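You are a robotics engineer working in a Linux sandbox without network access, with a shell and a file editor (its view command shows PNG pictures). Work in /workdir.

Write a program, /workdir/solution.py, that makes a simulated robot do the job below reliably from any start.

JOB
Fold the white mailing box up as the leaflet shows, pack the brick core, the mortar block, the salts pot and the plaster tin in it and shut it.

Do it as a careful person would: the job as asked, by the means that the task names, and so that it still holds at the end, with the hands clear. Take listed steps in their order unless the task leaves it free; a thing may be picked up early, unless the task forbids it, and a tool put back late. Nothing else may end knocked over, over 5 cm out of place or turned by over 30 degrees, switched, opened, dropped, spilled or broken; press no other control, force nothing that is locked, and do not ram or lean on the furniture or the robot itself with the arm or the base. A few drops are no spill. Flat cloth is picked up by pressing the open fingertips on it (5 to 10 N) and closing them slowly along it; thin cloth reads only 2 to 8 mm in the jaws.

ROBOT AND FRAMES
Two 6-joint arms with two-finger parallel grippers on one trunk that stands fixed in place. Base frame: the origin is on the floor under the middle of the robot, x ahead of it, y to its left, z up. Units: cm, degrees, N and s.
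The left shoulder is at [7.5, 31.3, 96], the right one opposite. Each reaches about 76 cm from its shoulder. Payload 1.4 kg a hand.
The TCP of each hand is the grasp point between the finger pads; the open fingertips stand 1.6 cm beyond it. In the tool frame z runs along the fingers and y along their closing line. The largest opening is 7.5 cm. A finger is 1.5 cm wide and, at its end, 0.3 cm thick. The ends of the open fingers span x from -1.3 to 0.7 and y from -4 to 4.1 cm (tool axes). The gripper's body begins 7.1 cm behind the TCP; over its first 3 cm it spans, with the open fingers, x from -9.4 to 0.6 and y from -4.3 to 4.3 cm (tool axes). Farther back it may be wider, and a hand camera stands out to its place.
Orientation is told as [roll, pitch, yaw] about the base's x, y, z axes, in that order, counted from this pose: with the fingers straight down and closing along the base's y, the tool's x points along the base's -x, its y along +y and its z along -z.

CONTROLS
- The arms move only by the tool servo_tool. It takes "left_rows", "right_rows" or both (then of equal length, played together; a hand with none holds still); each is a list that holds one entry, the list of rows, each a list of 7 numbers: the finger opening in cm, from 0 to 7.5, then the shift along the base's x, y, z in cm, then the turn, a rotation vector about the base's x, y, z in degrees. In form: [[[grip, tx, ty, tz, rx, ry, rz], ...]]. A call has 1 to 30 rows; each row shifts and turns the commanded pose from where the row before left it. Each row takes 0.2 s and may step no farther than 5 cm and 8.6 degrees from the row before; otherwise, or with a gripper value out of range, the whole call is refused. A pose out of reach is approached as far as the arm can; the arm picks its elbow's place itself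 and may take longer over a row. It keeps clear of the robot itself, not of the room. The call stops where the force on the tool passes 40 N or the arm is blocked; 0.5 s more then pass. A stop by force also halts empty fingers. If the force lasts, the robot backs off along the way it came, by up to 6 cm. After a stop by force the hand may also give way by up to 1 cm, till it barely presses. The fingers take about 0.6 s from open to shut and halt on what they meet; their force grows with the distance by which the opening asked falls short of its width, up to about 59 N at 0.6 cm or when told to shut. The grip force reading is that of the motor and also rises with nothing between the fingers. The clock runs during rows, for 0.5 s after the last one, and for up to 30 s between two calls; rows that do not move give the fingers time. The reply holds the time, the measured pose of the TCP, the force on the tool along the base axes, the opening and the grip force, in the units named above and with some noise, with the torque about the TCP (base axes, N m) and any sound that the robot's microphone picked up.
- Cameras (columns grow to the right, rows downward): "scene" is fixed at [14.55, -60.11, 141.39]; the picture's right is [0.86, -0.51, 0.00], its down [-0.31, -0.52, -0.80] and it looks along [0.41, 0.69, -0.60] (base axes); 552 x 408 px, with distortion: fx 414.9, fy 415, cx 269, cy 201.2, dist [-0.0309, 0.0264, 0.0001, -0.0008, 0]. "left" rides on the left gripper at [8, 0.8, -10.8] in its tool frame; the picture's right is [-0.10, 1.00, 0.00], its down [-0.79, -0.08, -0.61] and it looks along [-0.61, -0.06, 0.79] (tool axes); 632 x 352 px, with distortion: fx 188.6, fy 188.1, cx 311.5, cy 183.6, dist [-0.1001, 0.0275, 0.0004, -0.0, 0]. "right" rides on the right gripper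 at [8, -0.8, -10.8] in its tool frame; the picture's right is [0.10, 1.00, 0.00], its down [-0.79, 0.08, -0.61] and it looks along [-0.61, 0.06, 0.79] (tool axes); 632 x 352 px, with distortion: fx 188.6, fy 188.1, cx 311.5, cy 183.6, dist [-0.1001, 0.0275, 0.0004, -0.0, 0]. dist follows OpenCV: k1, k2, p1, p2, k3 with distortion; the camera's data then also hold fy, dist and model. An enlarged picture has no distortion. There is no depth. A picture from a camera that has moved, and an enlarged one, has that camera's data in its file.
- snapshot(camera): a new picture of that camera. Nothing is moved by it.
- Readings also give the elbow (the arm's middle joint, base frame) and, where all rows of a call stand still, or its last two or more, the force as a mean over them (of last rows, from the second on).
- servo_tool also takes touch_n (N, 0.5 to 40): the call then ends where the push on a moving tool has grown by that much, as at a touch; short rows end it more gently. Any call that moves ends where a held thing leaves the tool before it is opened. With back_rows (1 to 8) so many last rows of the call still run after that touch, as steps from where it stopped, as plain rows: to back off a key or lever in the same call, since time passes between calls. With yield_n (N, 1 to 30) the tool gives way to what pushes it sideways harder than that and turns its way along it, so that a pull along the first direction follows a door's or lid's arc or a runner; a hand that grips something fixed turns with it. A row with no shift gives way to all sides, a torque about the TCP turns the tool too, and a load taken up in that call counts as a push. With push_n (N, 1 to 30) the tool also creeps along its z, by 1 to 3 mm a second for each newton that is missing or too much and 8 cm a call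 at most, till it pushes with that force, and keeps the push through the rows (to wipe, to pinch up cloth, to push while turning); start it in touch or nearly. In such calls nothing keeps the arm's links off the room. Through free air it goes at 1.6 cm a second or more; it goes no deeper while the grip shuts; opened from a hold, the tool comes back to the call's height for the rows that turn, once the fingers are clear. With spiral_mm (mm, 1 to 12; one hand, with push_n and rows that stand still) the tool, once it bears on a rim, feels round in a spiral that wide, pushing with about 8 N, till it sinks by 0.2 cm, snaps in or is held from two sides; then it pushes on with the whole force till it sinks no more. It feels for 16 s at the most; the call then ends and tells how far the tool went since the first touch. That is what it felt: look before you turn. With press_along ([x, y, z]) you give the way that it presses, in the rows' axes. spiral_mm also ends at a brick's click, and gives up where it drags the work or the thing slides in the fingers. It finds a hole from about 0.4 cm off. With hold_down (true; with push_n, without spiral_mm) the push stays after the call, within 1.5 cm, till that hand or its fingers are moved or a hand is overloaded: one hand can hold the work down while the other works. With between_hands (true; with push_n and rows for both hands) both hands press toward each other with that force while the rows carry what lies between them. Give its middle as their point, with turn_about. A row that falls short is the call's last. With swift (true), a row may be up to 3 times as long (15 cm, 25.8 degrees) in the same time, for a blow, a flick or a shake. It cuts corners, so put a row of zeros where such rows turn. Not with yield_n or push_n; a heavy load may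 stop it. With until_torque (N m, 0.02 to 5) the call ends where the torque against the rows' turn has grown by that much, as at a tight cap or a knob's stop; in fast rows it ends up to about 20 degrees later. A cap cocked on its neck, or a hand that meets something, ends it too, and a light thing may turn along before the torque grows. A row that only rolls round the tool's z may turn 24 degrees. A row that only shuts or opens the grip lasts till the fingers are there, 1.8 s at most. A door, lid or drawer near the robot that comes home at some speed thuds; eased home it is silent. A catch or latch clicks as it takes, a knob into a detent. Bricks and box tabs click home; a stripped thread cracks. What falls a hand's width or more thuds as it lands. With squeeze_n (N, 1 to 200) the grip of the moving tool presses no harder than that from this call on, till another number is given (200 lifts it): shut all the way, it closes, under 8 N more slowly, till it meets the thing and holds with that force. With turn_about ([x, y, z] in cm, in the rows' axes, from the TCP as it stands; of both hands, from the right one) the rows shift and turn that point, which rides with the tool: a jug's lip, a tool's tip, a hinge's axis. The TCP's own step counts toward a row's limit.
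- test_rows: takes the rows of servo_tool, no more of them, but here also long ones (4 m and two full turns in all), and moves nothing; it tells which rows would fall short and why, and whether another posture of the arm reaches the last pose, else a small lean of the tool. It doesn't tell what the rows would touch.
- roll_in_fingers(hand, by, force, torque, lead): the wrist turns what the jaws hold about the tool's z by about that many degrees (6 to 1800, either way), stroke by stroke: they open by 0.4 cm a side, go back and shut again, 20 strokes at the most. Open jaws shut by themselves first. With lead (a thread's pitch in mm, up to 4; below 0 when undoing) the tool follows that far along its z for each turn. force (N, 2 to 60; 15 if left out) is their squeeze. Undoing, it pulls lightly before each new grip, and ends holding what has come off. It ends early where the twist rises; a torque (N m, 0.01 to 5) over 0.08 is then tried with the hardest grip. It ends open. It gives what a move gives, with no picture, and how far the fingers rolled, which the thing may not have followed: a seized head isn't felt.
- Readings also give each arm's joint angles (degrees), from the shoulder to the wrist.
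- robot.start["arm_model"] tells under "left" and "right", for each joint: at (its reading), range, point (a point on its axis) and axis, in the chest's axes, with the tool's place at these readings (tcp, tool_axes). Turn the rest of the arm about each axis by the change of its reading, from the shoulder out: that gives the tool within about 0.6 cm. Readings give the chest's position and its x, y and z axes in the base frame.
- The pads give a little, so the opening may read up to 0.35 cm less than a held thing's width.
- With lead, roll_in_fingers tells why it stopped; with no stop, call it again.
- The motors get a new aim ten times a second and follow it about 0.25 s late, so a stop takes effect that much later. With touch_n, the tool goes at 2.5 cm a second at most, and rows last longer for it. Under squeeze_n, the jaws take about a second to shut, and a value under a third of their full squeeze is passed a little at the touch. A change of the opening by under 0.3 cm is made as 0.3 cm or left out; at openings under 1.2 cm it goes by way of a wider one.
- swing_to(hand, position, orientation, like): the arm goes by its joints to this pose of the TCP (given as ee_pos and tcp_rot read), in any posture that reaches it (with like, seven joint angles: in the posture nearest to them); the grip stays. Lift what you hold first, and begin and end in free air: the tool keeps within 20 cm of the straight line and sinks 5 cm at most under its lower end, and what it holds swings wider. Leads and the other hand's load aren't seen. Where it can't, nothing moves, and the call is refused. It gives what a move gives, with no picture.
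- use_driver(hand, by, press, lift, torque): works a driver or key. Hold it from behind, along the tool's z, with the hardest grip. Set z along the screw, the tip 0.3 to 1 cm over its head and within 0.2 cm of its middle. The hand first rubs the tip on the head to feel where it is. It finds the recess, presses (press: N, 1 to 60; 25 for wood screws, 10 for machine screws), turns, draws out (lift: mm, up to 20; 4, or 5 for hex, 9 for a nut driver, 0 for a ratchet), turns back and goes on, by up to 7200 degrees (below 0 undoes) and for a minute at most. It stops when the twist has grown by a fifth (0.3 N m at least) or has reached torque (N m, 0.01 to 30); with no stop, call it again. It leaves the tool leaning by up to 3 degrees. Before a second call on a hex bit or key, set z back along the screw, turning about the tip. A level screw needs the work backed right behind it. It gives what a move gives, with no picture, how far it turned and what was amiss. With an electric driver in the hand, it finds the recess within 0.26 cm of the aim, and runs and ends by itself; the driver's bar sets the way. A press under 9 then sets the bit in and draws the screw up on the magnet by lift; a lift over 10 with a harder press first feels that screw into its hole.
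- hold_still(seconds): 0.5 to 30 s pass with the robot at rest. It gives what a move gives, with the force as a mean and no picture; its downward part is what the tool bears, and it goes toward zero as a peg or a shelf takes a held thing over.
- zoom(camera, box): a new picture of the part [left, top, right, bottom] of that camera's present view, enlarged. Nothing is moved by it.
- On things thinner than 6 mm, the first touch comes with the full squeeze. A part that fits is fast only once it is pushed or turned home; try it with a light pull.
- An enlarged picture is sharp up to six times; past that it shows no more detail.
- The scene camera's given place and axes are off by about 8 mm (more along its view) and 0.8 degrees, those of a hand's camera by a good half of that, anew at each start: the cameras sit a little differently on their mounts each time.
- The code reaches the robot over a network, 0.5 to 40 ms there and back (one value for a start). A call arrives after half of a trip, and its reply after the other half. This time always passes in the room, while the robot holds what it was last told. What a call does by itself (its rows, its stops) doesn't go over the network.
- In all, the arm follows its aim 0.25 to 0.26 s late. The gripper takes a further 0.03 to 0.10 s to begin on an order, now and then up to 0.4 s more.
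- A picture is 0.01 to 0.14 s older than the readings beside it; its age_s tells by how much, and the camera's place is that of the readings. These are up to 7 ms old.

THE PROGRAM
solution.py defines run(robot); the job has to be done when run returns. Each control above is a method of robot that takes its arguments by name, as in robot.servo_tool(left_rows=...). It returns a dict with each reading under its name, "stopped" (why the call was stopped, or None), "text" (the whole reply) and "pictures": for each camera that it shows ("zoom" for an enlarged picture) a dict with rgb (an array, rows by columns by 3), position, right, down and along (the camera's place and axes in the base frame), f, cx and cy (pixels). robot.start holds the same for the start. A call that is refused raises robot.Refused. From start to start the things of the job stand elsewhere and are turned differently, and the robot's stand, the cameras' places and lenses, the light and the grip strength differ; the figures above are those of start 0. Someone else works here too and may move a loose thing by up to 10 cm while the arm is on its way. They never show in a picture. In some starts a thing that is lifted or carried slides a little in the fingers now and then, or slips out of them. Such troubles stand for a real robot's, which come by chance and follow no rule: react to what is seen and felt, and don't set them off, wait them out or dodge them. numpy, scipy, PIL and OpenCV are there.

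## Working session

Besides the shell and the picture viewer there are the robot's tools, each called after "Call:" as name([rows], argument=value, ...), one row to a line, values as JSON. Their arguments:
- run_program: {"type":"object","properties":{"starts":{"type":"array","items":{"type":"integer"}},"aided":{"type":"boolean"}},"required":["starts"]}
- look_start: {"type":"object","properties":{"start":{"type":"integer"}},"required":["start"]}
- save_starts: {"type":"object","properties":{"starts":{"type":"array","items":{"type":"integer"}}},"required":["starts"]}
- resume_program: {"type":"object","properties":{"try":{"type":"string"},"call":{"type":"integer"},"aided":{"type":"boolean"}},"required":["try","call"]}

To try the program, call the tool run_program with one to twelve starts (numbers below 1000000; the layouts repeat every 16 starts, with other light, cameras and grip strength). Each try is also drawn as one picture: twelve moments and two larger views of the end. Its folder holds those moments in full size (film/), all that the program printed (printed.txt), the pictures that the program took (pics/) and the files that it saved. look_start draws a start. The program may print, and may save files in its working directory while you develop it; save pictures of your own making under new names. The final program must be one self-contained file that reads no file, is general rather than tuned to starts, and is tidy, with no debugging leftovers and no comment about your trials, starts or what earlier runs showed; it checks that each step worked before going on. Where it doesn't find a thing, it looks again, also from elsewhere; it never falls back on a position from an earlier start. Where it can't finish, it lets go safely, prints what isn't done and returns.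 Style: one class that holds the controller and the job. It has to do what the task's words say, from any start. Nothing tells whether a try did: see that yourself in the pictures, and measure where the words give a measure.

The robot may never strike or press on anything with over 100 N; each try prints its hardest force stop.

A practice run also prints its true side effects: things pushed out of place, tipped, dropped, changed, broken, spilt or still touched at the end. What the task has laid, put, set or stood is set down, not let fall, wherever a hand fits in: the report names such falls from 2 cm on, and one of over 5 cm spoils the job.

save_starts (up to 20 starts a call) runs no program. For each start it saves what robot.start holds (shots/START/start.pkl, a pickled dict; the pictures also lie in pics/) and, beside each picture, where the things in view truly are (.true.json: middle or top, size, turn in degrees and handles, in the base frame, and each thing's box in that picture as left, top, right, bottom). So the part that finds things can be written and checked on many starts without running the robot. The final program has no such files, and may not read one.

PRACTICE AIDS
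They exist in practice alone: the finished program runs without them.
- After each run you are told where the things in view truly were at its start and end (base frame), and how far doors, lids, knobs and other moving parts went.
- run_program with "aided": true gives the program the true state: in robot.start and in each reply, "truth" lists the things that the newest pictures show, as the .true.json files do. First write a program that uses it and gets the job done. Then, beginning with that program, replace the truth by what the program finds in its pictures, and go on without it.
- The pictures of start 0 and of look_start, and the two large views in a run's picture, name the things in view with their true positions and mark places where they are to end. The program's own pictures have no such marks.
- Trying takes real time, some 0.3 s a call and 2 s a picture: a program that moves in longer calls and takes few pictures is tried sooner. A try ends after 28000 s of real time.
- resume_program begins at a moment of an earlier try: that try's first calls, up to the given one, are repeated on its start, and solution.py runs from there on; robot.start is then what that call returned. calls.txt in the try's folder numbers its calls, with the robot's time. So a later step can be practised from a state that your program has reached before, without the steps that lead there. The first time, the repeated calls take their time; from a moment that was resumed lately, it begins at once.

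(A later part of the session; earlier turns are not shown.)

```bash
cd /workdir && awk '/^== 5 /,/^== 13 /' runs/074_start115/log.txt | cut -c1-200 | sed 's/heading/h/g; s/effort/e/g; s/about //g'
```

```text
== 5 fold_ear front ear+ call 222 t=403 cpu=81
 c222 plan 0.5 r{u:13 v:-11 h:183 flip:0.79} l{u:-4.5 v:20 h:-40 lean:-7.5 e:1}
   . c225 l z0.2 -0.2 -0.3 0.1 F 0.2 0.3 -7.2 g 6.08 | 
   . c226 l z0.1 -0.1 -0.3 0.2 F 0.1 0.2 -12.2 g 6.08 | 
   . c231 r z3.6 -0.1 0.0 -0.1 F 0.1 -0.1 0.1 g 5.0 | 
   . c232 r z3.5 0.0 0.1 -0.1 F -0.3 -0.2 0.5 | 
   . c233 r z3.2 -0.0 0.1 -0.1 F -0.6 -0.4 1.1 g 0.2 | s+=89
   . c234 r z3.3 0.1 0.1 -0.1 F -0.1 -0.1 -0.2 g 0.2 | back=-2 fe+=-12
   . c235 r z3.3 0.3 0.3 -0.1 F -0.2 -0.1 -1.4 g 0.2 | lid=2 fe+=15 at=47.8,0.0,-30/1
   . c236 r z3.4 0.2 0.3 -0.0 F -0.3 -0.3 -0.4 g 0.2 | fe+=42
   . c237 r z3.4 0.3 0.2 -0.0 F -0.4 -0.2 -0.1 g 0.2 | fe+=68 at=47.8,0.0,-30/0
   . c238 r z3.4 0.2 0.1 -0.0 F -0.3 -0.6 0.7 g 0.2 | fe+=95
   . c239 r z3.5 0.1 -0.1 0.0 F 0.0 0.7 -1.0 g 0.2 | back=0 lid=0 fe+=119
   . c240 r z3.9 -2.7 -1.4 0.5 F 3.8 2.8 -1.1 g 0.28 | back=2 fe+=126 s+=86 at=46.6,0.8,-36/2
   . c242 r z3.8 -1.3 -0.3 0.4 F 1.8 0.4 -1.8 g 0.2 | fe+=83 s+=84 at=47.0,0.8,-35/1
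   . c243 r z10.5 1.0 0.9 0.6 F -1.5 -1.3 0.0 g 2.52 | back=0 fe+=76 at=47.0,0.8,-35/0
 c247 seen 24-0 all 580-16 fe+=77 
== 6 fold_ear front ear+ AGAIN2 call 247 t=458 cpu=89
 c247 plan 4.2 r{x:24 y:-22 h:115 follow:0.5} l{u:-1.1 v:17 h:-89 lean:-27 e:0.97}
   . c250 l z0.4 -0.5 0.0 0.1 F 0.7 -0.2 -7.4 g 6.08 | 
   . c251 l z0.2 -0.4 0.1 0.2 F 0.3 -0.3 -11.3 g 6.08 | 
   . c257 r z2.1 -0.2 0.5 0.3 F 0.3 1.0 -0.4 | fe+=83
   . c258 r z2.3 -0.1 0.6 0.3 F -0.1 0.1 0.4 | fe+=92
   . c259 r z1.8 -0.1 -0.1 -0.2 F 0.2 0.5 -0.4 | 
   . c260 r z2.1 0.1 0.1 0.1 F 0.1 0.5 0.2 | fe+=104
   . c261 r z2.1 0.1 -0.0 0.1 F 0.4 1.3 -1.0 | fe+=110
   . c262 r z1.8 0.0 -0.3 -0.2 F -0.1 0.1 0.5 | fe+=114
   . c263 r z2.2 0.4 0.3 0.2 F 0.2 0.8 0.1 | fe+=130
   . c264 r z1.9 -0.0 -0.1 -0.0 F 0.6 1.2 -1.1 | fe+=132
   . c265 r z1.8 -0.0 -0.1 -0.1 F 0.6 0.8 -0.3 | fe+=139
   . c266 r z1.8 -0.0 -0.1 -0.1 F 0.6 0.5 0.1 | fe+=146
   . c268 r | fe+=88
 c272 seen 18-0 all 565-45 fe+=88 
== 7 fold_ear back ear+ call 272 t=505 cpu=97
 c272 plan 13.7 r{x:30 y:-23 h:-53 follow:0.57} l{u:-5.5 v:19 h:-85 lean:-18 e:0.94}
 c272 else 13.4 r{x:35 y:-9.7 h:-35 follow:0.36} l{u:-5.6 v:-14 h:-125 lean:-10 e:0.98} SLIDE{x:-0.33 y:3.3 turn:-15}
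   . c275 l z0.3 -0.3 -0.1 0.1 F 0.6 -0.1 -7.0 g 6.08 | 
   . c276 l z0.2 -0.2 -0.1 0.2 F 0.3 -0.1 -11.2 g 6.08 | 
   . c286 r z1.0 -0.9 0.5 0.1 F -0.5 -0.8 0.8 | be+=-31
   . c287 r z0.9 -0.9 0.2 -0.1 F -0.7 -0.1 -0.0 | be+=-10
   . c288 r z0.9 -0.7 0.2 -0.0 F -0.1 -0.4 0.6 | be+=-13
   . c289 r z0.8 0.2 -0.3 -0.3 F -0.7 -0.5 0.4 | be+=-6 s+=91
   . c290 r z1.2 1.3 -0.1 -0.1 F -1.8 0.6 -0.8 | be+=11
   . c291 r z1.4 1.2 -0.3 0.1 F -3.6 -0.8 0.6 | at=46.9,0.8,-35/0
   . c292 r z1.5 0.8 -0.3 0.2 F -4.1 0.2 0.1 | be+=15 at=46.7,0.9,-35/0
   . c293 r z1.6 1.5 -0.2 0.3 F -4.8 0.7 -2.1 | be+=24 at=46.1,1.2,-37/0
   . c294 r z1.5 1.3 -0.1 0.3 F -5.8 0.5 -2.8 | at=45.9,1.2,-37/0
   . c295 r z1.4 1.0 -0.3 0.3 F -6.3 0.4 -3.2 | be+=26 at=45.6,1.5,-38/0
   . c296 r z1.5 0.2 -0.1 0.1 F -5.0 1.0 -4.2 | be+=40 at=43.7,2.6,-43/0
   . c297 r z1.8 -0.2 0.7 0.1 F -3.6 -1.5 -2.9 | be+=54 at=42.8,3.1,-45/0
   . c298 r z1.8 -0.2 0.7 0.2 F -2.9 -2.5 -2.8 | 
   . c299 r z1.7 -0.1 0.7 0.2 F -2.3 -3.4 -3.0 | 
   . c300 r z2.1 -0.4 1.2 0.5 F -1.3 -5.5 -1.8 | be+=70 at=42.1,3.3,-47/0
   . c301 r z2.0 -0.2 1.1 0.5 F -0.9 -6.5 -2.7 | 
   . c302 r z1.9 -0.2 1.1 0.5 F -0.5 -7.3 -3.6 | at=42.0,3.3,-47/0
   . c303 r z2.3 0.3 1.3 0.9 F -0.3 -6.5 -4.0 | be+=96 s+=81 at=41.5,3.3,-49/0
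   . c304 r z2.3 0.4 1.3 1.0 F -0.6 -6.3 -5.0 | be+=98 s+=79
   . c305 r z2.2 0.4 1.3 1.0 F -0.7 -6.3 -5.2 | 
   . c306 r z2.1 1.0 1.2 0.8 F -1.0 -4.8 -5.4 | be+=127 s+=56 at=41.1,3.4,-50/0
   . c307 r z1.5 0.9 0.4 0.3 F -1.4 -3.5 -6.3 | be+=129 s+=47 at=40.5,3.7,-52/0
   . c308 r z0.3 0.2 -1.2 -0.9 F -1.8 -2.7 -5.7 | s+=28 at=39.3,4.4,-56/0
   . c310 r | be+=76 s+=49 at=39.2,4.5,-57/0
 c314 seen 13-17 all 486-41 be+=73 
 c319 seen 38-16 all 559-48 be+=79 
== 8 fold_ear front ear- call 319 t=601 cpu=134
 c319 plan 1.3 r{u:-13 v:-11 h:0.28 flip:-0.64} l{u:-5.9 v:18 h:-69 lean:-19 e:1}
   . c322 l z0.3 -0.4 -0.4 0.1 F 0.7 0.2 -7.5 g 6.08 | 
   . c323 l z0.2 -0.3 -0.2 0.2 F 0.7 0.1 -12.5 g 6.08 | 
   . c328 r z3.3 -0.0 0.1 -0.2 F 0.1 -0.1 0.1 g 5.02 | 
   . c331 r z3.5 0.0 0.1 0.1 F -0.4 0.1 -0.9 | 
   . c332 r z3.4 0.1 -0.0 0.0 F -0.0 -0.0 -0.2 g 0.2 | 
   . c333 r z3.4 -0.0 0.1 0.0 F -0.2 0.1 -1.4 g 0.2 | fe-=0
   . c334 r z3.5 -0.0 0.0 0.1 F -0.0 0.2 -1.2 g 0.2 | fe-=25
   . c335 r z3.5 -0.1 0.0 0.0 F 0.1 0.3 -1.1 g 0.2 | fe-=49
   . c336 r z3.5 0.0 0.1 0.0 F 0.0 0.1 -0.3 g 0.2 | fe-=74
   . c337 r z3.5 0.0 -0.0 0.1 F -0.0 0.3 -0.8 g 0.2 | fe-=99
   . c338 r z3.5 0.1 -0.0 0.1 F -0.2 0.1 -0.2 g 0.22 | fe-=124
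   . c339 r z3.6 0.3 -0.1 0.2 F -0.5 0.3 -0.7 g 0.2 | fe-=146 at=39.2,4.5,-57/1
   . c341 r | fe-=88 at=39.2,4.5,-57/0
 c346 seen 15-3 all 467-39 fe-=86 
== 9 fold_ear back ear- call 346 t=657 cpu=142
 c346 plan 0.4 l{u:-13 v:11 h:10 flip:-0.037} r{u:3.3 v:-13 h:89 lean:-30 e:1}
   . c349 r z0.6 0.2 -0.3 0.2 F -1.7 2.0 -9.6 g 5.98 | 
   . c350 r z0.5 0.2 -0.2 0.2 F -1.8 2.0 -14.5 g 5.98 | 
   . c355 l z3.2 -0.1 -0.1 -0.2 F -0.2 -0.1 1.9 g 4.9 | 
   . c360 l z3.4 0.0 0.1 -0.0 F -0.0 -0.2 0.4 | 
   . c361 l z3.4 0.1 0.0 0.0 F -0.0 -0.1 0.2 g 0.2 | 
   . c362 l z3.4 0.1 -0.2 -0.0 F -0.3 0.1 0.8 g 0.2 | be-=0
   . c363 l z3.4 0.0 -0.2 -0.0 F -0.3 0.1 0.9 g 0.2 | be-=24
   . c364 l z3.4 0.0 -0.1 -0.0 F -0.1 0.2 0.1 g 0.2 | be-=49
   . c365 l z3.5 0.0 -0.1 0.0 F -0.1 0.2 -0.1 g 0.2 | be-=74
   . c366 l z3.5 0.0 -0.1 0.1 F -0.1 -0.0 -0.0 g 0.2 | be-=99
   . c367 l z3.6 0.1 -0.0 0.1 F -0.0 -0.0 -0.6 g 0.2 | be-=124
   . c368 l z3.5 0.1 0.0 0.1 F 0.0 0.1 -0.6 g 0.2 | be-=149
   . c370 l | be-=89 at=39.2,4.5,-56/0
 c375 seen 12-0 all 594-24 be-=87 
 c380 seen 20-1 all 521-35 be-=87 
== 10 square_side side+ call 380 t=723 cpu=149
 c380 plan 0.8 r{place:-5 slant:-1.3 spin:76 lean:18 follow:-8.1} l{u:0.6 v:1.9 h:-106 lean:-16 e:0.99}
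   . c383 l z0.3 -0.4 -0.4 0.1 F 0.5 0.3 -9.4 g 6.08 | 
   . c384 l z0.2 -0.3 -0.2 0.2 F 0.4 -0.0 -15.3 g 6.06 | 
   . c389 r | at=39.2,4.5,-57/0
   . c392 r z1.9 -0.0 0.0 -0.3 F 0.3 -0.3 0.7 | 
   . c393 r z3.2 0.0 -0.3 -0.5 F -2.8 0.1 1.4 | s+=92
   . c394 r | s+=68
 c398 seen 92-15 all 438-21 s+=69 fe+=89 be+=79 
== 11 square_side side+ AGAIN2 call 398 t=749 cpu=152
 c398 plan 1.0 r{place:3.2 slant:-27 spin:59 lean:30 follow:13} l{u:-3.1 v:0.5 h:-40 lean:-13 e:0.98}
   . c401 l z0.3 -0.4 -0.3 0.1 F 0.8 0.2 -10.2 g 6.08 | 
   . c402 l z0.2 -0.3 -0.2 0.1 F 0.6 0.1 -15.9 g 6.08 | 
   . c410 r z2.8 0.0 -0.1 -0.3 F 0.0 -0.7 -0.1 | 
   . c411 r z3.4 -0.2 -0.2 -0.2 F -3.2 0.1 -1.1 | s+=92
   . c412 r | s+=68
 c416 seen 85-3 all 617-12 s+=69 fe+=89 be+=77 
== 12 square_side side+ AGAIN3 call 416 t=770 cpu=155
 c416 plan 1.2 r{place:-1.9 slant:-12 spin:6.9 lean:14 follow:-11} l{u:-3.1 v:-1.2 h:-71 lean:-21 e:1}
   . c419 l z0.3 -0.6 -0.2 0.1 F 1.3 -0.1 -10.3 g 6.08 | 
   . c420 l z0.2 -0.5 -0.2 0.1 F 1.0 -0.1 -16.4 g 6.08 | 
   . c430 r z3.0 0.1 0.0 -0.1 F -0.2 -0.0 -0.3 | 
   . c431 r z3.6 -0.1 -0.1 0.0 F -3.5 0.3 -0.9 | s+=92
   . c432 r | s+=68
 c436 seen 98-5 all 527-21 s+=70 fe+=89 be+=78 
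== 13 square_side side+ AGAIN4 call 436 t=792 cpu=158
```

```bash
cd /workdir; ls; wc -l src/*.py; cat mk.sh; cat ed.py
```

```text
__pycache__
_a.py
_b.py
_e1.py
_e2.py
_e3.py
_p.py
costs.py
ed.py
exp.py
fake.py
fc2.py
fc3.py
fitcam.py
fitcol.py
fitkin.py
fo.py
fr.py
gapchk.py
hist.py
kin.py
lay.py
looks.py
main.py
mk.sh
mont.py
off.py
old_closing.txt
old_d_job.txt
old_stroking.txt
ov.py
pics
plan.py
prysum.py
recs.py
rollseq.py
rollsum.py
runs
sec.py
shots
solution.py
src
src_059
src_067
src_068pre
src_069
src_073
src_074
src_074pre
start0
study.py
summ.sh
t1.py
t_cal.py
t_chk.py
t_chk0.py
t_col.py
t_find.py
t_fit.py
t_hov.py
t_hov2.py
t_jolt.py
v1.py
v2.py
v3.py
vd.py
vis.py
wr.py
x_pry.py
   410 src/a_head.py
   415 src/b_ctrl.py
   374 src/c_see.py
   411 src/d_ways.py
   492 src/e_job.py
   131 src/z_dev.py
  2233 total
#!/bin/bash
# usage: mk.sh 'python dict for CONFIG'
cd /workdir; cat src/a_head.py src/b_ctrl.py src/c_see.py src/d_ways.py src/e_job.py > main.py
cat main.py src/z_dev.py > solution.py; echo "CONFIG = ${1:-{\}}" >> solution.py
python3 -m py_compile solution.py
def sub(path, old, new, count=1):
    s=open(path).read(); assert old in s, (path, old[:70]); open(path,'w').write(s.replace(old,new,count))
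def between(path, a, b, new):
    s=open(path).read(); i=s.index(a); j=s.index(b,i) if b else len(s); open(path,'w').write(s[:i]+new+s[j:])
H='src/a_head.py'; C='src/b_ctrl.py'; S='src/c_see.py'; W='src/d_ways.py'; J='src/e_job.py'; D='src/z_dev.py'
```

```bash
cd /workdir; cat src/a_head.py
```

```text
"""Folds the white mailing box, packs the four samples in it and shuts it.

One model holds the flat-pack box (a tree of hinged panels) and the errors of
both arms and all cameras. It is fitted to the card's outline in the pictures
after every step. Each step is a family of hand paths, from which a search
picks the one that keeps farthest from all limits and obstacles.

Units are cm, degrees and N. On the flat card, u runs across the side walls
and v towards the lid.
"""
import re
from collections import Counter, namedtuple
from contextlib import contextmanager, suppress

import cv2
import numpy as np
from scipy.ndimage import map_coordinates
from scipy.spatial.transform import Rotation

HANDS = ("left", "right")
CAMERAS = ("scene",) + HANDS
OTHER = {"left": "right", "right": "left"}
X, Y, UP = np.eye(3)
NONE = np.zeros(3)
TABLE = 74.0


# ---------------------------------------------------------------- geometry

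def vec(*parts):
    return np.stack(np.broadcast_arrays(*parts), -1).astype(float)


def times(amount, direction):
    return np.asarray(amount, float)[..., None] * direction


def dot(a, b):
    return np.einsum("...i,...i->...", a, b)


def length(v):
    return np.sqrt(dot(v, v))


def unit(v):
    return v / (length(v)[..., None] + 1e-12)


def sin(angle):
    return np.sin(np.radians(angle))


def cos(angle):
    return np.cos(np.radians(angle))


def atan(y, x):
    return np.degrees(np.arctan2(y, x))


def turn(axis, angle=1.0):
    """Rotation matrices for the rotation vectors axis * angle."""
    w = np.radians(times(angle, np.asarray(axis, float)))
    return Rotation.from_rotvec(w.reshape(-1, 3)).as_matrix().reshape(w.shape + (3,))


def rotvec(R):
    w = Rotation.from_matrix(R.reshape(-1, 3, 3)).as_rotvec()
    return np.degrees(w).reshape(R.shape[:-1])


def apply(R, v):
    return np.einsum("...ij,...j->...i", R, v)


def inverse(R):
    return np.swapaxes(R, -1, -2)


def axes(x, y, z):
    return np.stack(np.broadcast_arrays(x, y, z), -1)


# ---------------------------------------------------------------- the arms

DOWN = np.diag([-1.0, 1.0, -1.0])
MOUNT = {"left": np.array([6.0, 30.0, 96.0]), "right": np.array([6.0, -30.0, 96.0])}
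SHOULDER, UPPER, FORE, CRANK, WRIST, HAND, OFFSET = 2.0, 26.4, 25.23, 13.77, 7.37, 16.65, 4.4
LOWEST = np.array([-148.0, -88.0, 27.0, -88.0, -88.0, -118.0])
HIGHEST = np.array([148.0, 118.0, 175.0, 88.0, 88.0, 118.0])
SERVO_GIVE = np.degrees(0.01 / np.array([80, 80, 80, 10, 10, 10]))  # degrees per N cm
LINK_GIVE = np.array([0, 0.0007, 0.0014, 0.004, 0.0055, 0])
FRICTION = np.array([0.3, 0.78, 0.55, 0.45, 0.5, 0.4])  # how far a joint trails its aim
TIP = 1.6
OPEN = 7.5


def arm_links(hand, q):
    """Origins and axes of upper arm, forearm, wrist and tool, and the joints' points and axes."""
    swing, lift, elbow, pitch, yaw, roll = np.moveaxis(q, -1, 0)
    out = vec(cos(swing), sin(swing), 0)
    side = np.cross(UP, out)
    upper, fore, wrist, across = (
        times(sin(a), out) + times(cos(a), UP)
        for a in (lift, lift + elbow - CRANK, lift + elbow + pitch, lift + elbow + pitch - 90))
    at_shoulder = MOUNT[hand] + SHOULDER * out
    at_elbow = at_shoulder + UPPER * upper
    at_wrist = at_elbow + FORE * fore
    at_hand = at_wrist + WRIST * wrist
    z = times(cos(yaw), wrist) + times(sin(yaw), side)
    x = times(-cos(roll), across) + times(sin(roll), np.cross(across, z))
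    origins = np.stack([at_shoulder, at_elbow, at_wrist, at_hand + HAND * z + OFFSET * x], -2)
    frames = [axes(a, side, np.cross(a, side)) for a in (upper, fore, wrist)]
    frames = np.stack(frames + [axes(x, np.cross(z, x), z)], -3)
    points = np.stack([MOUNT[hand] + 0 * out, at_shoulder, at_elbow, at_wrist, at_hand, at_hand], -2)
    return origins, frames, points, np.stack([UP + 0 * out, side, side, side, across, z], -2)


def tool_pose(hand, q):
    origins, frames = arm_links(hand, q)[:2]
    return origins[..., 3, :], frames[..., 3, :, :]


def arm_joints(hand, p, R):
    """Joint angles for a tool pose. Beyond reach, the elbow angle runs past straight."""
    x, z = R[..., 0], R[..., 2]
    at_hand = p - HAND * z - OFFSET * x - MOUNT[hand]
    swing = atan(at_hand[..., 1], at_hand[..., 0])
    out = vec(cos(swing), sin(swing), 0)
    lean = atan(dot(z, out), -z[..., 2])
    yaw = np.degrees(np.arcsin(np.clip(dot(z, np.cross(UP, out)), -1, 1)))
    across = times(cos(lean), out) + times(sin(lean), UP)
    roll = atan(dot(x, np.cross(across, z)), -dot(x, across))
    ahead = dot(at_hand, out) - SHOULDER - WRIST * sin(lean)
    above = at_hand[..., 2] + WRIST * cos(lean)
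    span = np.hypot(ahead, above)
    bend = np.degrees(np.arccos(np.clip((span ** 2 - UPPER ** 2 - FORE ** 2) / (2 * UPPER * FORE), -1, 1)))
    lift = atan(ahead, above) - atan(FORE * sin(bend), UPPER + FORE * cos(bend))
    elbow = bend + CRANK - 3 * np.maximum(span - UPPER - FORE, 0)
    return vec(swing, lift, elbow, 180 - lean - lift - elbow, yaw, roll)


def joint_load(hand, q, force):
    """Joint torques with which the fingertips push with this force."""
    origins, frames, points, hinges = arm_links(hand, q)
    tip = origins[..., 3, :] + TIP * frames[..., 3, :, 2]
    return dot(np.cross(hinges, tip[..., None, :] - points), force[..., None, :])


def own_weight(hand, q):
    """Torques that the arm's weight puts on its joints 2 to 5, in about N m."""
    origins, _, points, hinges = arm_links(hand, q)
    ends = np.concatenate([points[..., 1:5, :], origins[..., 3:, :]], -2)
    centres = (ends[..., :-1, :] + ends[..., 1:, :]) / 2
    masses = np.triu(np.tile([0.14, 0.1, 0.08, 0.07], (4, 1)))
    levers = masses @ centres - masses.sum(1)[:, None] * points[..., 1:5, :]
    return dot(np.cross(levers, -UP), hinges[..., 1:5, :])


def trunk_room(points):
    """How far points are from the robot's platform and trunk."""
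    x, y, z = np.moveaxis(points, -1, 0)
    beyond = np.array([[x - 16.1, np.maximum(z - 88, 79.5 - z)], [x - 9, np.abs(y) - 9]])
    return (np.hypot(*np.maximum(beyond, 0).swapaxes(0, 1)) + np.minimum(beyond.max(1), 0)).min(0)


def arm_balls():
    """Balls that fill the arm: link, x, y, z, radius and the way that they move as the jaws open."""
    rods = [(0, (6, 0, 0), (26, 0, 0), 4.6, 4), (1, (1, 0, 6), (26, 0, -1), 3.7, 7),
            (2, (1.7, 0, -2.3), (7.2, 0, 6.6), 3.5, 3), (2, (0, -1.8, 0.4), (0, 1.8, 0.4), 3.4, 2),
            (3, (-4.4, 0, -17), (-4.4, 0, -11), 3.0, 3), (3, (4, 0, -11.5), (9.3, 0, -11.9), 1.9, 3)]
    rods += [(3, (x, -4.8, -8.2), (x, 4.8, -8.2), 1.5, 5) for x in (-8.2, -4.4, -0.6)]
    rods += [(3, (-9.1, -5.7, -7.4), (-9.1, 5.7, -7.4), 0.9, 2)]
    balls = [(link, *at, r, 0) for link, a, b, r, n in rods for at in np.linspace(a, b, n)]
    slices = [(-5.8, -8.4, 1.2, 4), (-4, -5.4, 0.9, 4), (-2.6, -4.0, 0.62, 4), (-1.4, -3.0, 0.42, 4),
              (-0.3, -2.1, 0.28, 3), (0.6, -1.35, 0.2, 3), (1.45, -0.5, 0.15, 2)]
    balls += [(3, x, jaw * r, z, r, jaw) for z, heel, r, n in slices
              for x in np.linspace(0.65 - r, heel, n) for jaw in (1, -1)]
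    return np.array(balls)


BALLS = arm_balls()
LINK, RADIUS = BALLS[:, 0].astype(int), BALLS[:, 4]
FROM_TIP = np.where(LINK == 3, np.minimum(TIP - BALLS[:, 3], 14), 14)
CAMERA_BALLS = (LINK == 3) & (BALLS[:, 1] > 3)
BULK = (RADIUS > 0.8) | (FROM_TIP < 0.5)

# A pose of one hand, the force that it is to push with, its speed in cm a
# row, the state of the box with the panels that the fingers may touch, a
# direction in which it doesn't matter where the fingertips come to lie,
# whether the pose stays where it is if the box is moved, and whether the
# other hand is away by then.
Way = namedtuple("Way", "p R gap force step box touch loose fixed alone",
                 defaults=(0.0, NONE, 3.0, None, (), NONE, False, False))
MOST_LAG = 9.3  # a hand that trails its command by more counts as blocked
FIRM = 32.0  # a force reading that keeps well under the one at which the robot stops
GENTLE, FULL = 15, 200  # limits to the jaws' squeeze


# ---------------------------------------------------------------- the box

HALF = 0.14  # of the card's thickness
Panel = namedtuple("Panel", "parent hinge outward outline")


def box_panels():
    def whole(half):
        return half + [(-u, v) for u, v in half[::-1]]

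    panels = {
        "base": Panel(None, (0, 0), (0, 1), whole([(10.15, -7.67), (10.15, 7.67)])),
        "front": Panel("base", (0, -7.67), (0, -1), whole([(10.25, -13.15), (10.25, -7.67)])),
        "top": Panel("front", (0, -13.15), (0, -1), whole([(9.83, -13.78), (9.85, -13.15)])),
        "inner": Panel("top", (0, -13.78), (0, -1), whole(
            [(3.85, -19.1), (4.1, -19.4), (7.1, -19.4), (7.35, -19.1), (9.55, -19.1), (9.83, -13.78)])),
        "back": Panel("base", (0, 7.67), (0, 1), whole([(10.15, 7.67), (10.15, 13.17)])),
        "lid": Panel("back", (0, 13.17), (0, 1), whole([(9.77, 13.17), (9.77, 27.46)])),
        "flap": Panel("lid", (0, 27.46), (0, 1), whole([(9.2, 27.46), (8.05, 32.25)])),
    }
    for tag, s in (("+", 1), ("-", -1)):
        wall = [(10.15, -7.4), (15.62, -7.4), (15.62, 7.3), (10.15, 7.3)]
        ear = [(10.5, 7.3), (15.41, 7.3), (15.41, 11.3), (14.42, 13.3), (10.5, 13.3)]
        wing = [(9.77, 13.8), (10.6, 14), (11.5, 14.55), (12.5, 15.65), (13.5, 17.15),
                (14.35, 18.95), (14.35, 25.05), (9.77, 26.85)]
        panels["side" + tag] = Panel("base", (10.15 * s, 0), (s, 0), [(u * s, v) for u, v in wall])
        panels["wing" + tag] = Panel("lid", (9.77 * s, 22), (s, 0), [(u * s, v) for u, v in wing])
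        for end, t in (("front", -1), ("back", 1)):
            panels[end + " ear" + tag] = Panel("side" + tag, (12.95 * s, 7.3 * t), (0, t),
                                               [(u * s, v * t) for u, v in ear])
    return panels


PANELS = box_panels()
NAMES = list(PANELS)
CARD = range(len(NAMES))
# The state of the box: x, y, z, two small tilts, its heading and then each crease's angle.
POSE = [0, 1, 5]
CREASE = {name: 6 + k for k, name in enumerate(NAMES)}
EARS = {side: [name for name in NAMES if PANELS[name].parent == side] for side in ("side+", "side-")}
LOCKED = {"front": 90, "top": 84, "inner": 96, "side+": 90, "side-": 90, "front ear+": 90, "front ear-": 90}  # by the tabs


def box_frames(box):
    """Axes and origin of each panel: they map a point of the flat card into the room."""
    placed = {None: (turn(UP, box[5]) @ turn([box[3], box[4], 0]), box[:3])}
    for name, panel in PANELS.items():
        R, origin = placed[panel.parent]
        hinge = np.array([*panel.hinge, 0])
        fold = turn(np.cross([*panel.outward, 0], UP), box[CREASE[name]])
        placed[name] = R @ fold, origin + R @ (hinge - fold @ hinge)
    return np.array([placed[n][0] for n in NAMES]), np.array([placed[n][1] for n in NAMES])


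def card_tables():
    """Points along all edges and creases, a map of the flat card, and which crease moves which panel."""
    points, outward, owner = [], [], []
    chart = np.full((600, 400), -1, np.int16)
    for k, panel in enumerate(PANELS.values()):
        corners = np.array(panel.outline)
        cv2.fillPoly(chart, [np.int32(np.round((corners + (20, 24)) * 10))], k)
        for a, b in zip(corners, np.roll(corners, -1, 0)):
            if panel.parent and ((a + b) / 2 - panel.hinge) @ panel.outward < 0.01:
                continue
            normal = unit(np.cross([*(b - a), 0], UP))
            normal *= np.sign(normal[:2] @ (a + b - 2 * corners.mean(0)))
            count = int(length(b - a) / 0.45)
            for i in range(count):
                points.append([*(a + (b - a) * (i + 0.5) / count), 0])
                outward.append(normal)
                owner.append(k)
    moves = np.eye(len(NAMES), dtype=bool)
    for k, name in enumerate(NAMES):
        if PANELS[name].parent:
            moves[k] |= moves[NAMES.index(PANELS[name].parent)]
    return np.array(points), np.array(outward), np.array(owner), chart, moves


def panel_at(points):
    """The panel under each point of the flat card, or -1."""
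    at = np.clip((points[..., :2] + (20.05, 24.05)) * 10, 0, (399, 599)).astype(int)
    return CHART[at[..., 1], at[..., 0]]


def edges_of(box):
    """Points on all edges of the box in this state."""
    R, origin = box_frames(box)
    return apply(R[EDGE_OWNER], EDGE_POINTS) + origin[EDGE_OWNER]


EDGE_POINTS, EDGE_OUTWARD, EDGE_OWNER, CHART, MOVES = card_tables()
FLUTED = np.abs(EDGE_OUTWARD[:, 0]) > 0.4  # edges that are cut across the flutes look brown
FLUTED &= panel_at(EDGE_POINTS + 0.3 * EDGE_OUTWARD) < 0
BOUNDS = {k: (np.array([*np.min(PANELS[NAMES[k]].outline, 0), -HALF]),
              np.array([*np.max(PANELS[NAMES[k]].outline, 0), HALF])) for k in CARD}

# The samples' widths and heights, and places for them on the box's floor.
SIZES = {"brick core": (4.4, 2.9), "mortar block": (4.0, 2.8), "salts pot": (4.4, 3.0), "plaster tin": (5.2, 2.6)}
SQUARE = ("mortar block",)
# Their tops' brightness, red over blue and lack of green, as logarithms against the table's.
COLOURS = {"brick core": (0.1, 0.59, 0.17), "mortar block": (0.65, -0.14, -0.08),
           "salts pot": (0.35, -0.8, 0.06), "plaster tin": (0.8, -0.29, -0.02)}
LEAFLET = 15.2, 21.2, 26.2  # a top corner of it: behind, beside and above the middle of its foot
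SPOTS = np.array([(-5.8, 3.0), (-2.2, -1.8), (2.2, 3.0), (5.8, -1.8)])

# The estimated state. Of an arm: joint offsets, its mount, the sag of its links, its camera's mount.
ARM = {"left": slice(0, 22), "right": slice(22, 44)}
SCENE, BOX = slice(44, 50), slice(50, 56 + len(NAMES))
ARM_MEAN = [0] * 10 + [-0.6, 0] + [0.06, 0.2, 0.6, 0.9] + [0] * 6
ARM_SPREAD = [2.5] * 6 + [0.5] * 6 + [0.15, 0.25, 0.6, 0.6] + [0.35] * 3 + [0.5] * 3


# ---------------------------------------------------------------- cameras

COARSE = 4  # pixels to a ray

# Points on the card's edges, the way off the card and cm a pixel there, their panels, whether the
# tint rises and whether it falls along that way, and how far before and behind the point it does.
Outline = namedtuple("Outline", "points away size owner rise fall half")

# A state, its covariance and, by panel, how many points of the outline were and weren't found where it puts them.
Belief = namedtuple("Belief", "state spread hits misses")


def project(picture, position, R, points):
    """Pixels of points for a camera at this pose. Points far off its axis get a pixel outside."""
    local = (points - position) @ R
    ahead = local[..., 2] > 0.42 * length(local)
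    depth = np.where(ahead, local[..., 2], 1e3)
    x, y = local[..., 0] / depth, local[..., 1] / depth
    k1, k2, p1, p2, k3 = picture.get("dist", np.zeros(5))
    r2 = x * x + y * y
    scale = 1 + r2 * (k1 + r2 * (k2 + r2 * k3))
    column = picture["cx"] + picture["f"] * (x * scale + 2 * p1 * x * y + p2 * (r2 + 2 * x * x))
    row = picture["cy"] + picture.get("fy", picture["f"]) * (y * scale + p1 * (r2 + 2 * y * y) + 2 * p2 * x * y)
    return np.where(ahead[..., None], vec(column, row), -1e4)


def sample(image, pixels):
    return map_coordinates(image, [pixels[..., 1], pixels[..., 0]], order=1, cval=np.nan)


def sample_all(image, pixels):
    return np.stack([sample(image[..., i], pixels) for i in range(3)], -1)


def stated_pose(picture):
    R = axes(picture["right"], picture["down"], picture["along"])
    return np.asarray(picture["position"], float), Rotation.from_matrix(R).as_matrix()


def shake(picture):
    """How far a camera may be off the model in one picture: more on an arm that pushes or is stretched out."""
    stretched = max(40 - picture["joints"][picture["camera"]][2], 0) if picture["camera"] in HANDS else 0
    return (picture["shake"] + stretched) * np.array([0.07] * 3 + [0.15] * 3)


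def cast(frames, eye, rays, panels=CARD):
    """How far each ray goes till it meets one of these panels."""
    nearest = np.full(rays.shape[:-1], np.inf)
    for k in panels:
        start, along = (eye - frames[1][k]) @ frames[0][k], rays @ frames[0][k]
        far = -start[2] / (along[..., 2] + 1e-12)
        hit = (panel_at(start + times(far, along)) == k) & (far > 0) & (far < nearest)
        nearest[hit] = far[hit]
    return nearest


def landing(eye, rays):
    """Where rays meet the plane of the table."""
    return eye + times((eye[2] - TABLE) / np.maximum(-rays[..., 2], 1e-3), rays)


def grid(*spans):
    """All points with these coordinates."""
    return vec(*np.meshgrid(*spans)).reshape(-1, len(spans))


def moved_by(name):
    return MOVES[:, NAMES.index(name)]


def amiss(belief, panels, share):
    """Whether too much of these panels' outline isn't where a belief puts it."""
    return belief.misses[panels].sum() > max(8, share * belief.hits[panels].sum())


def unease(slack):
    """Below 1 while there is room to spare, and rising steeply when there is none."""
    short = np.minimum(slack, 0)
    return np.exp(-np.maximum(slack, 0)) - short + short ** 2 / 2


def slid(box, shift, angle):
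    """The rotation and the offset that take points along as the box is shifted and turned on the table."""
    R = turn(UP, angle)
    return R, box[:3] + shift - apply(R, box[:3])


# A way to do a step: its cost, its hands with their families and settings, and how the box is slid first.
Plan = namedtuple("Plan", "cost roles settings slide")


class Setback(Exception):
    """A step went wrong in a way that a new look and a new try may mend."""


class Unfinished(Exception):
    """The job can't be finished."""
```

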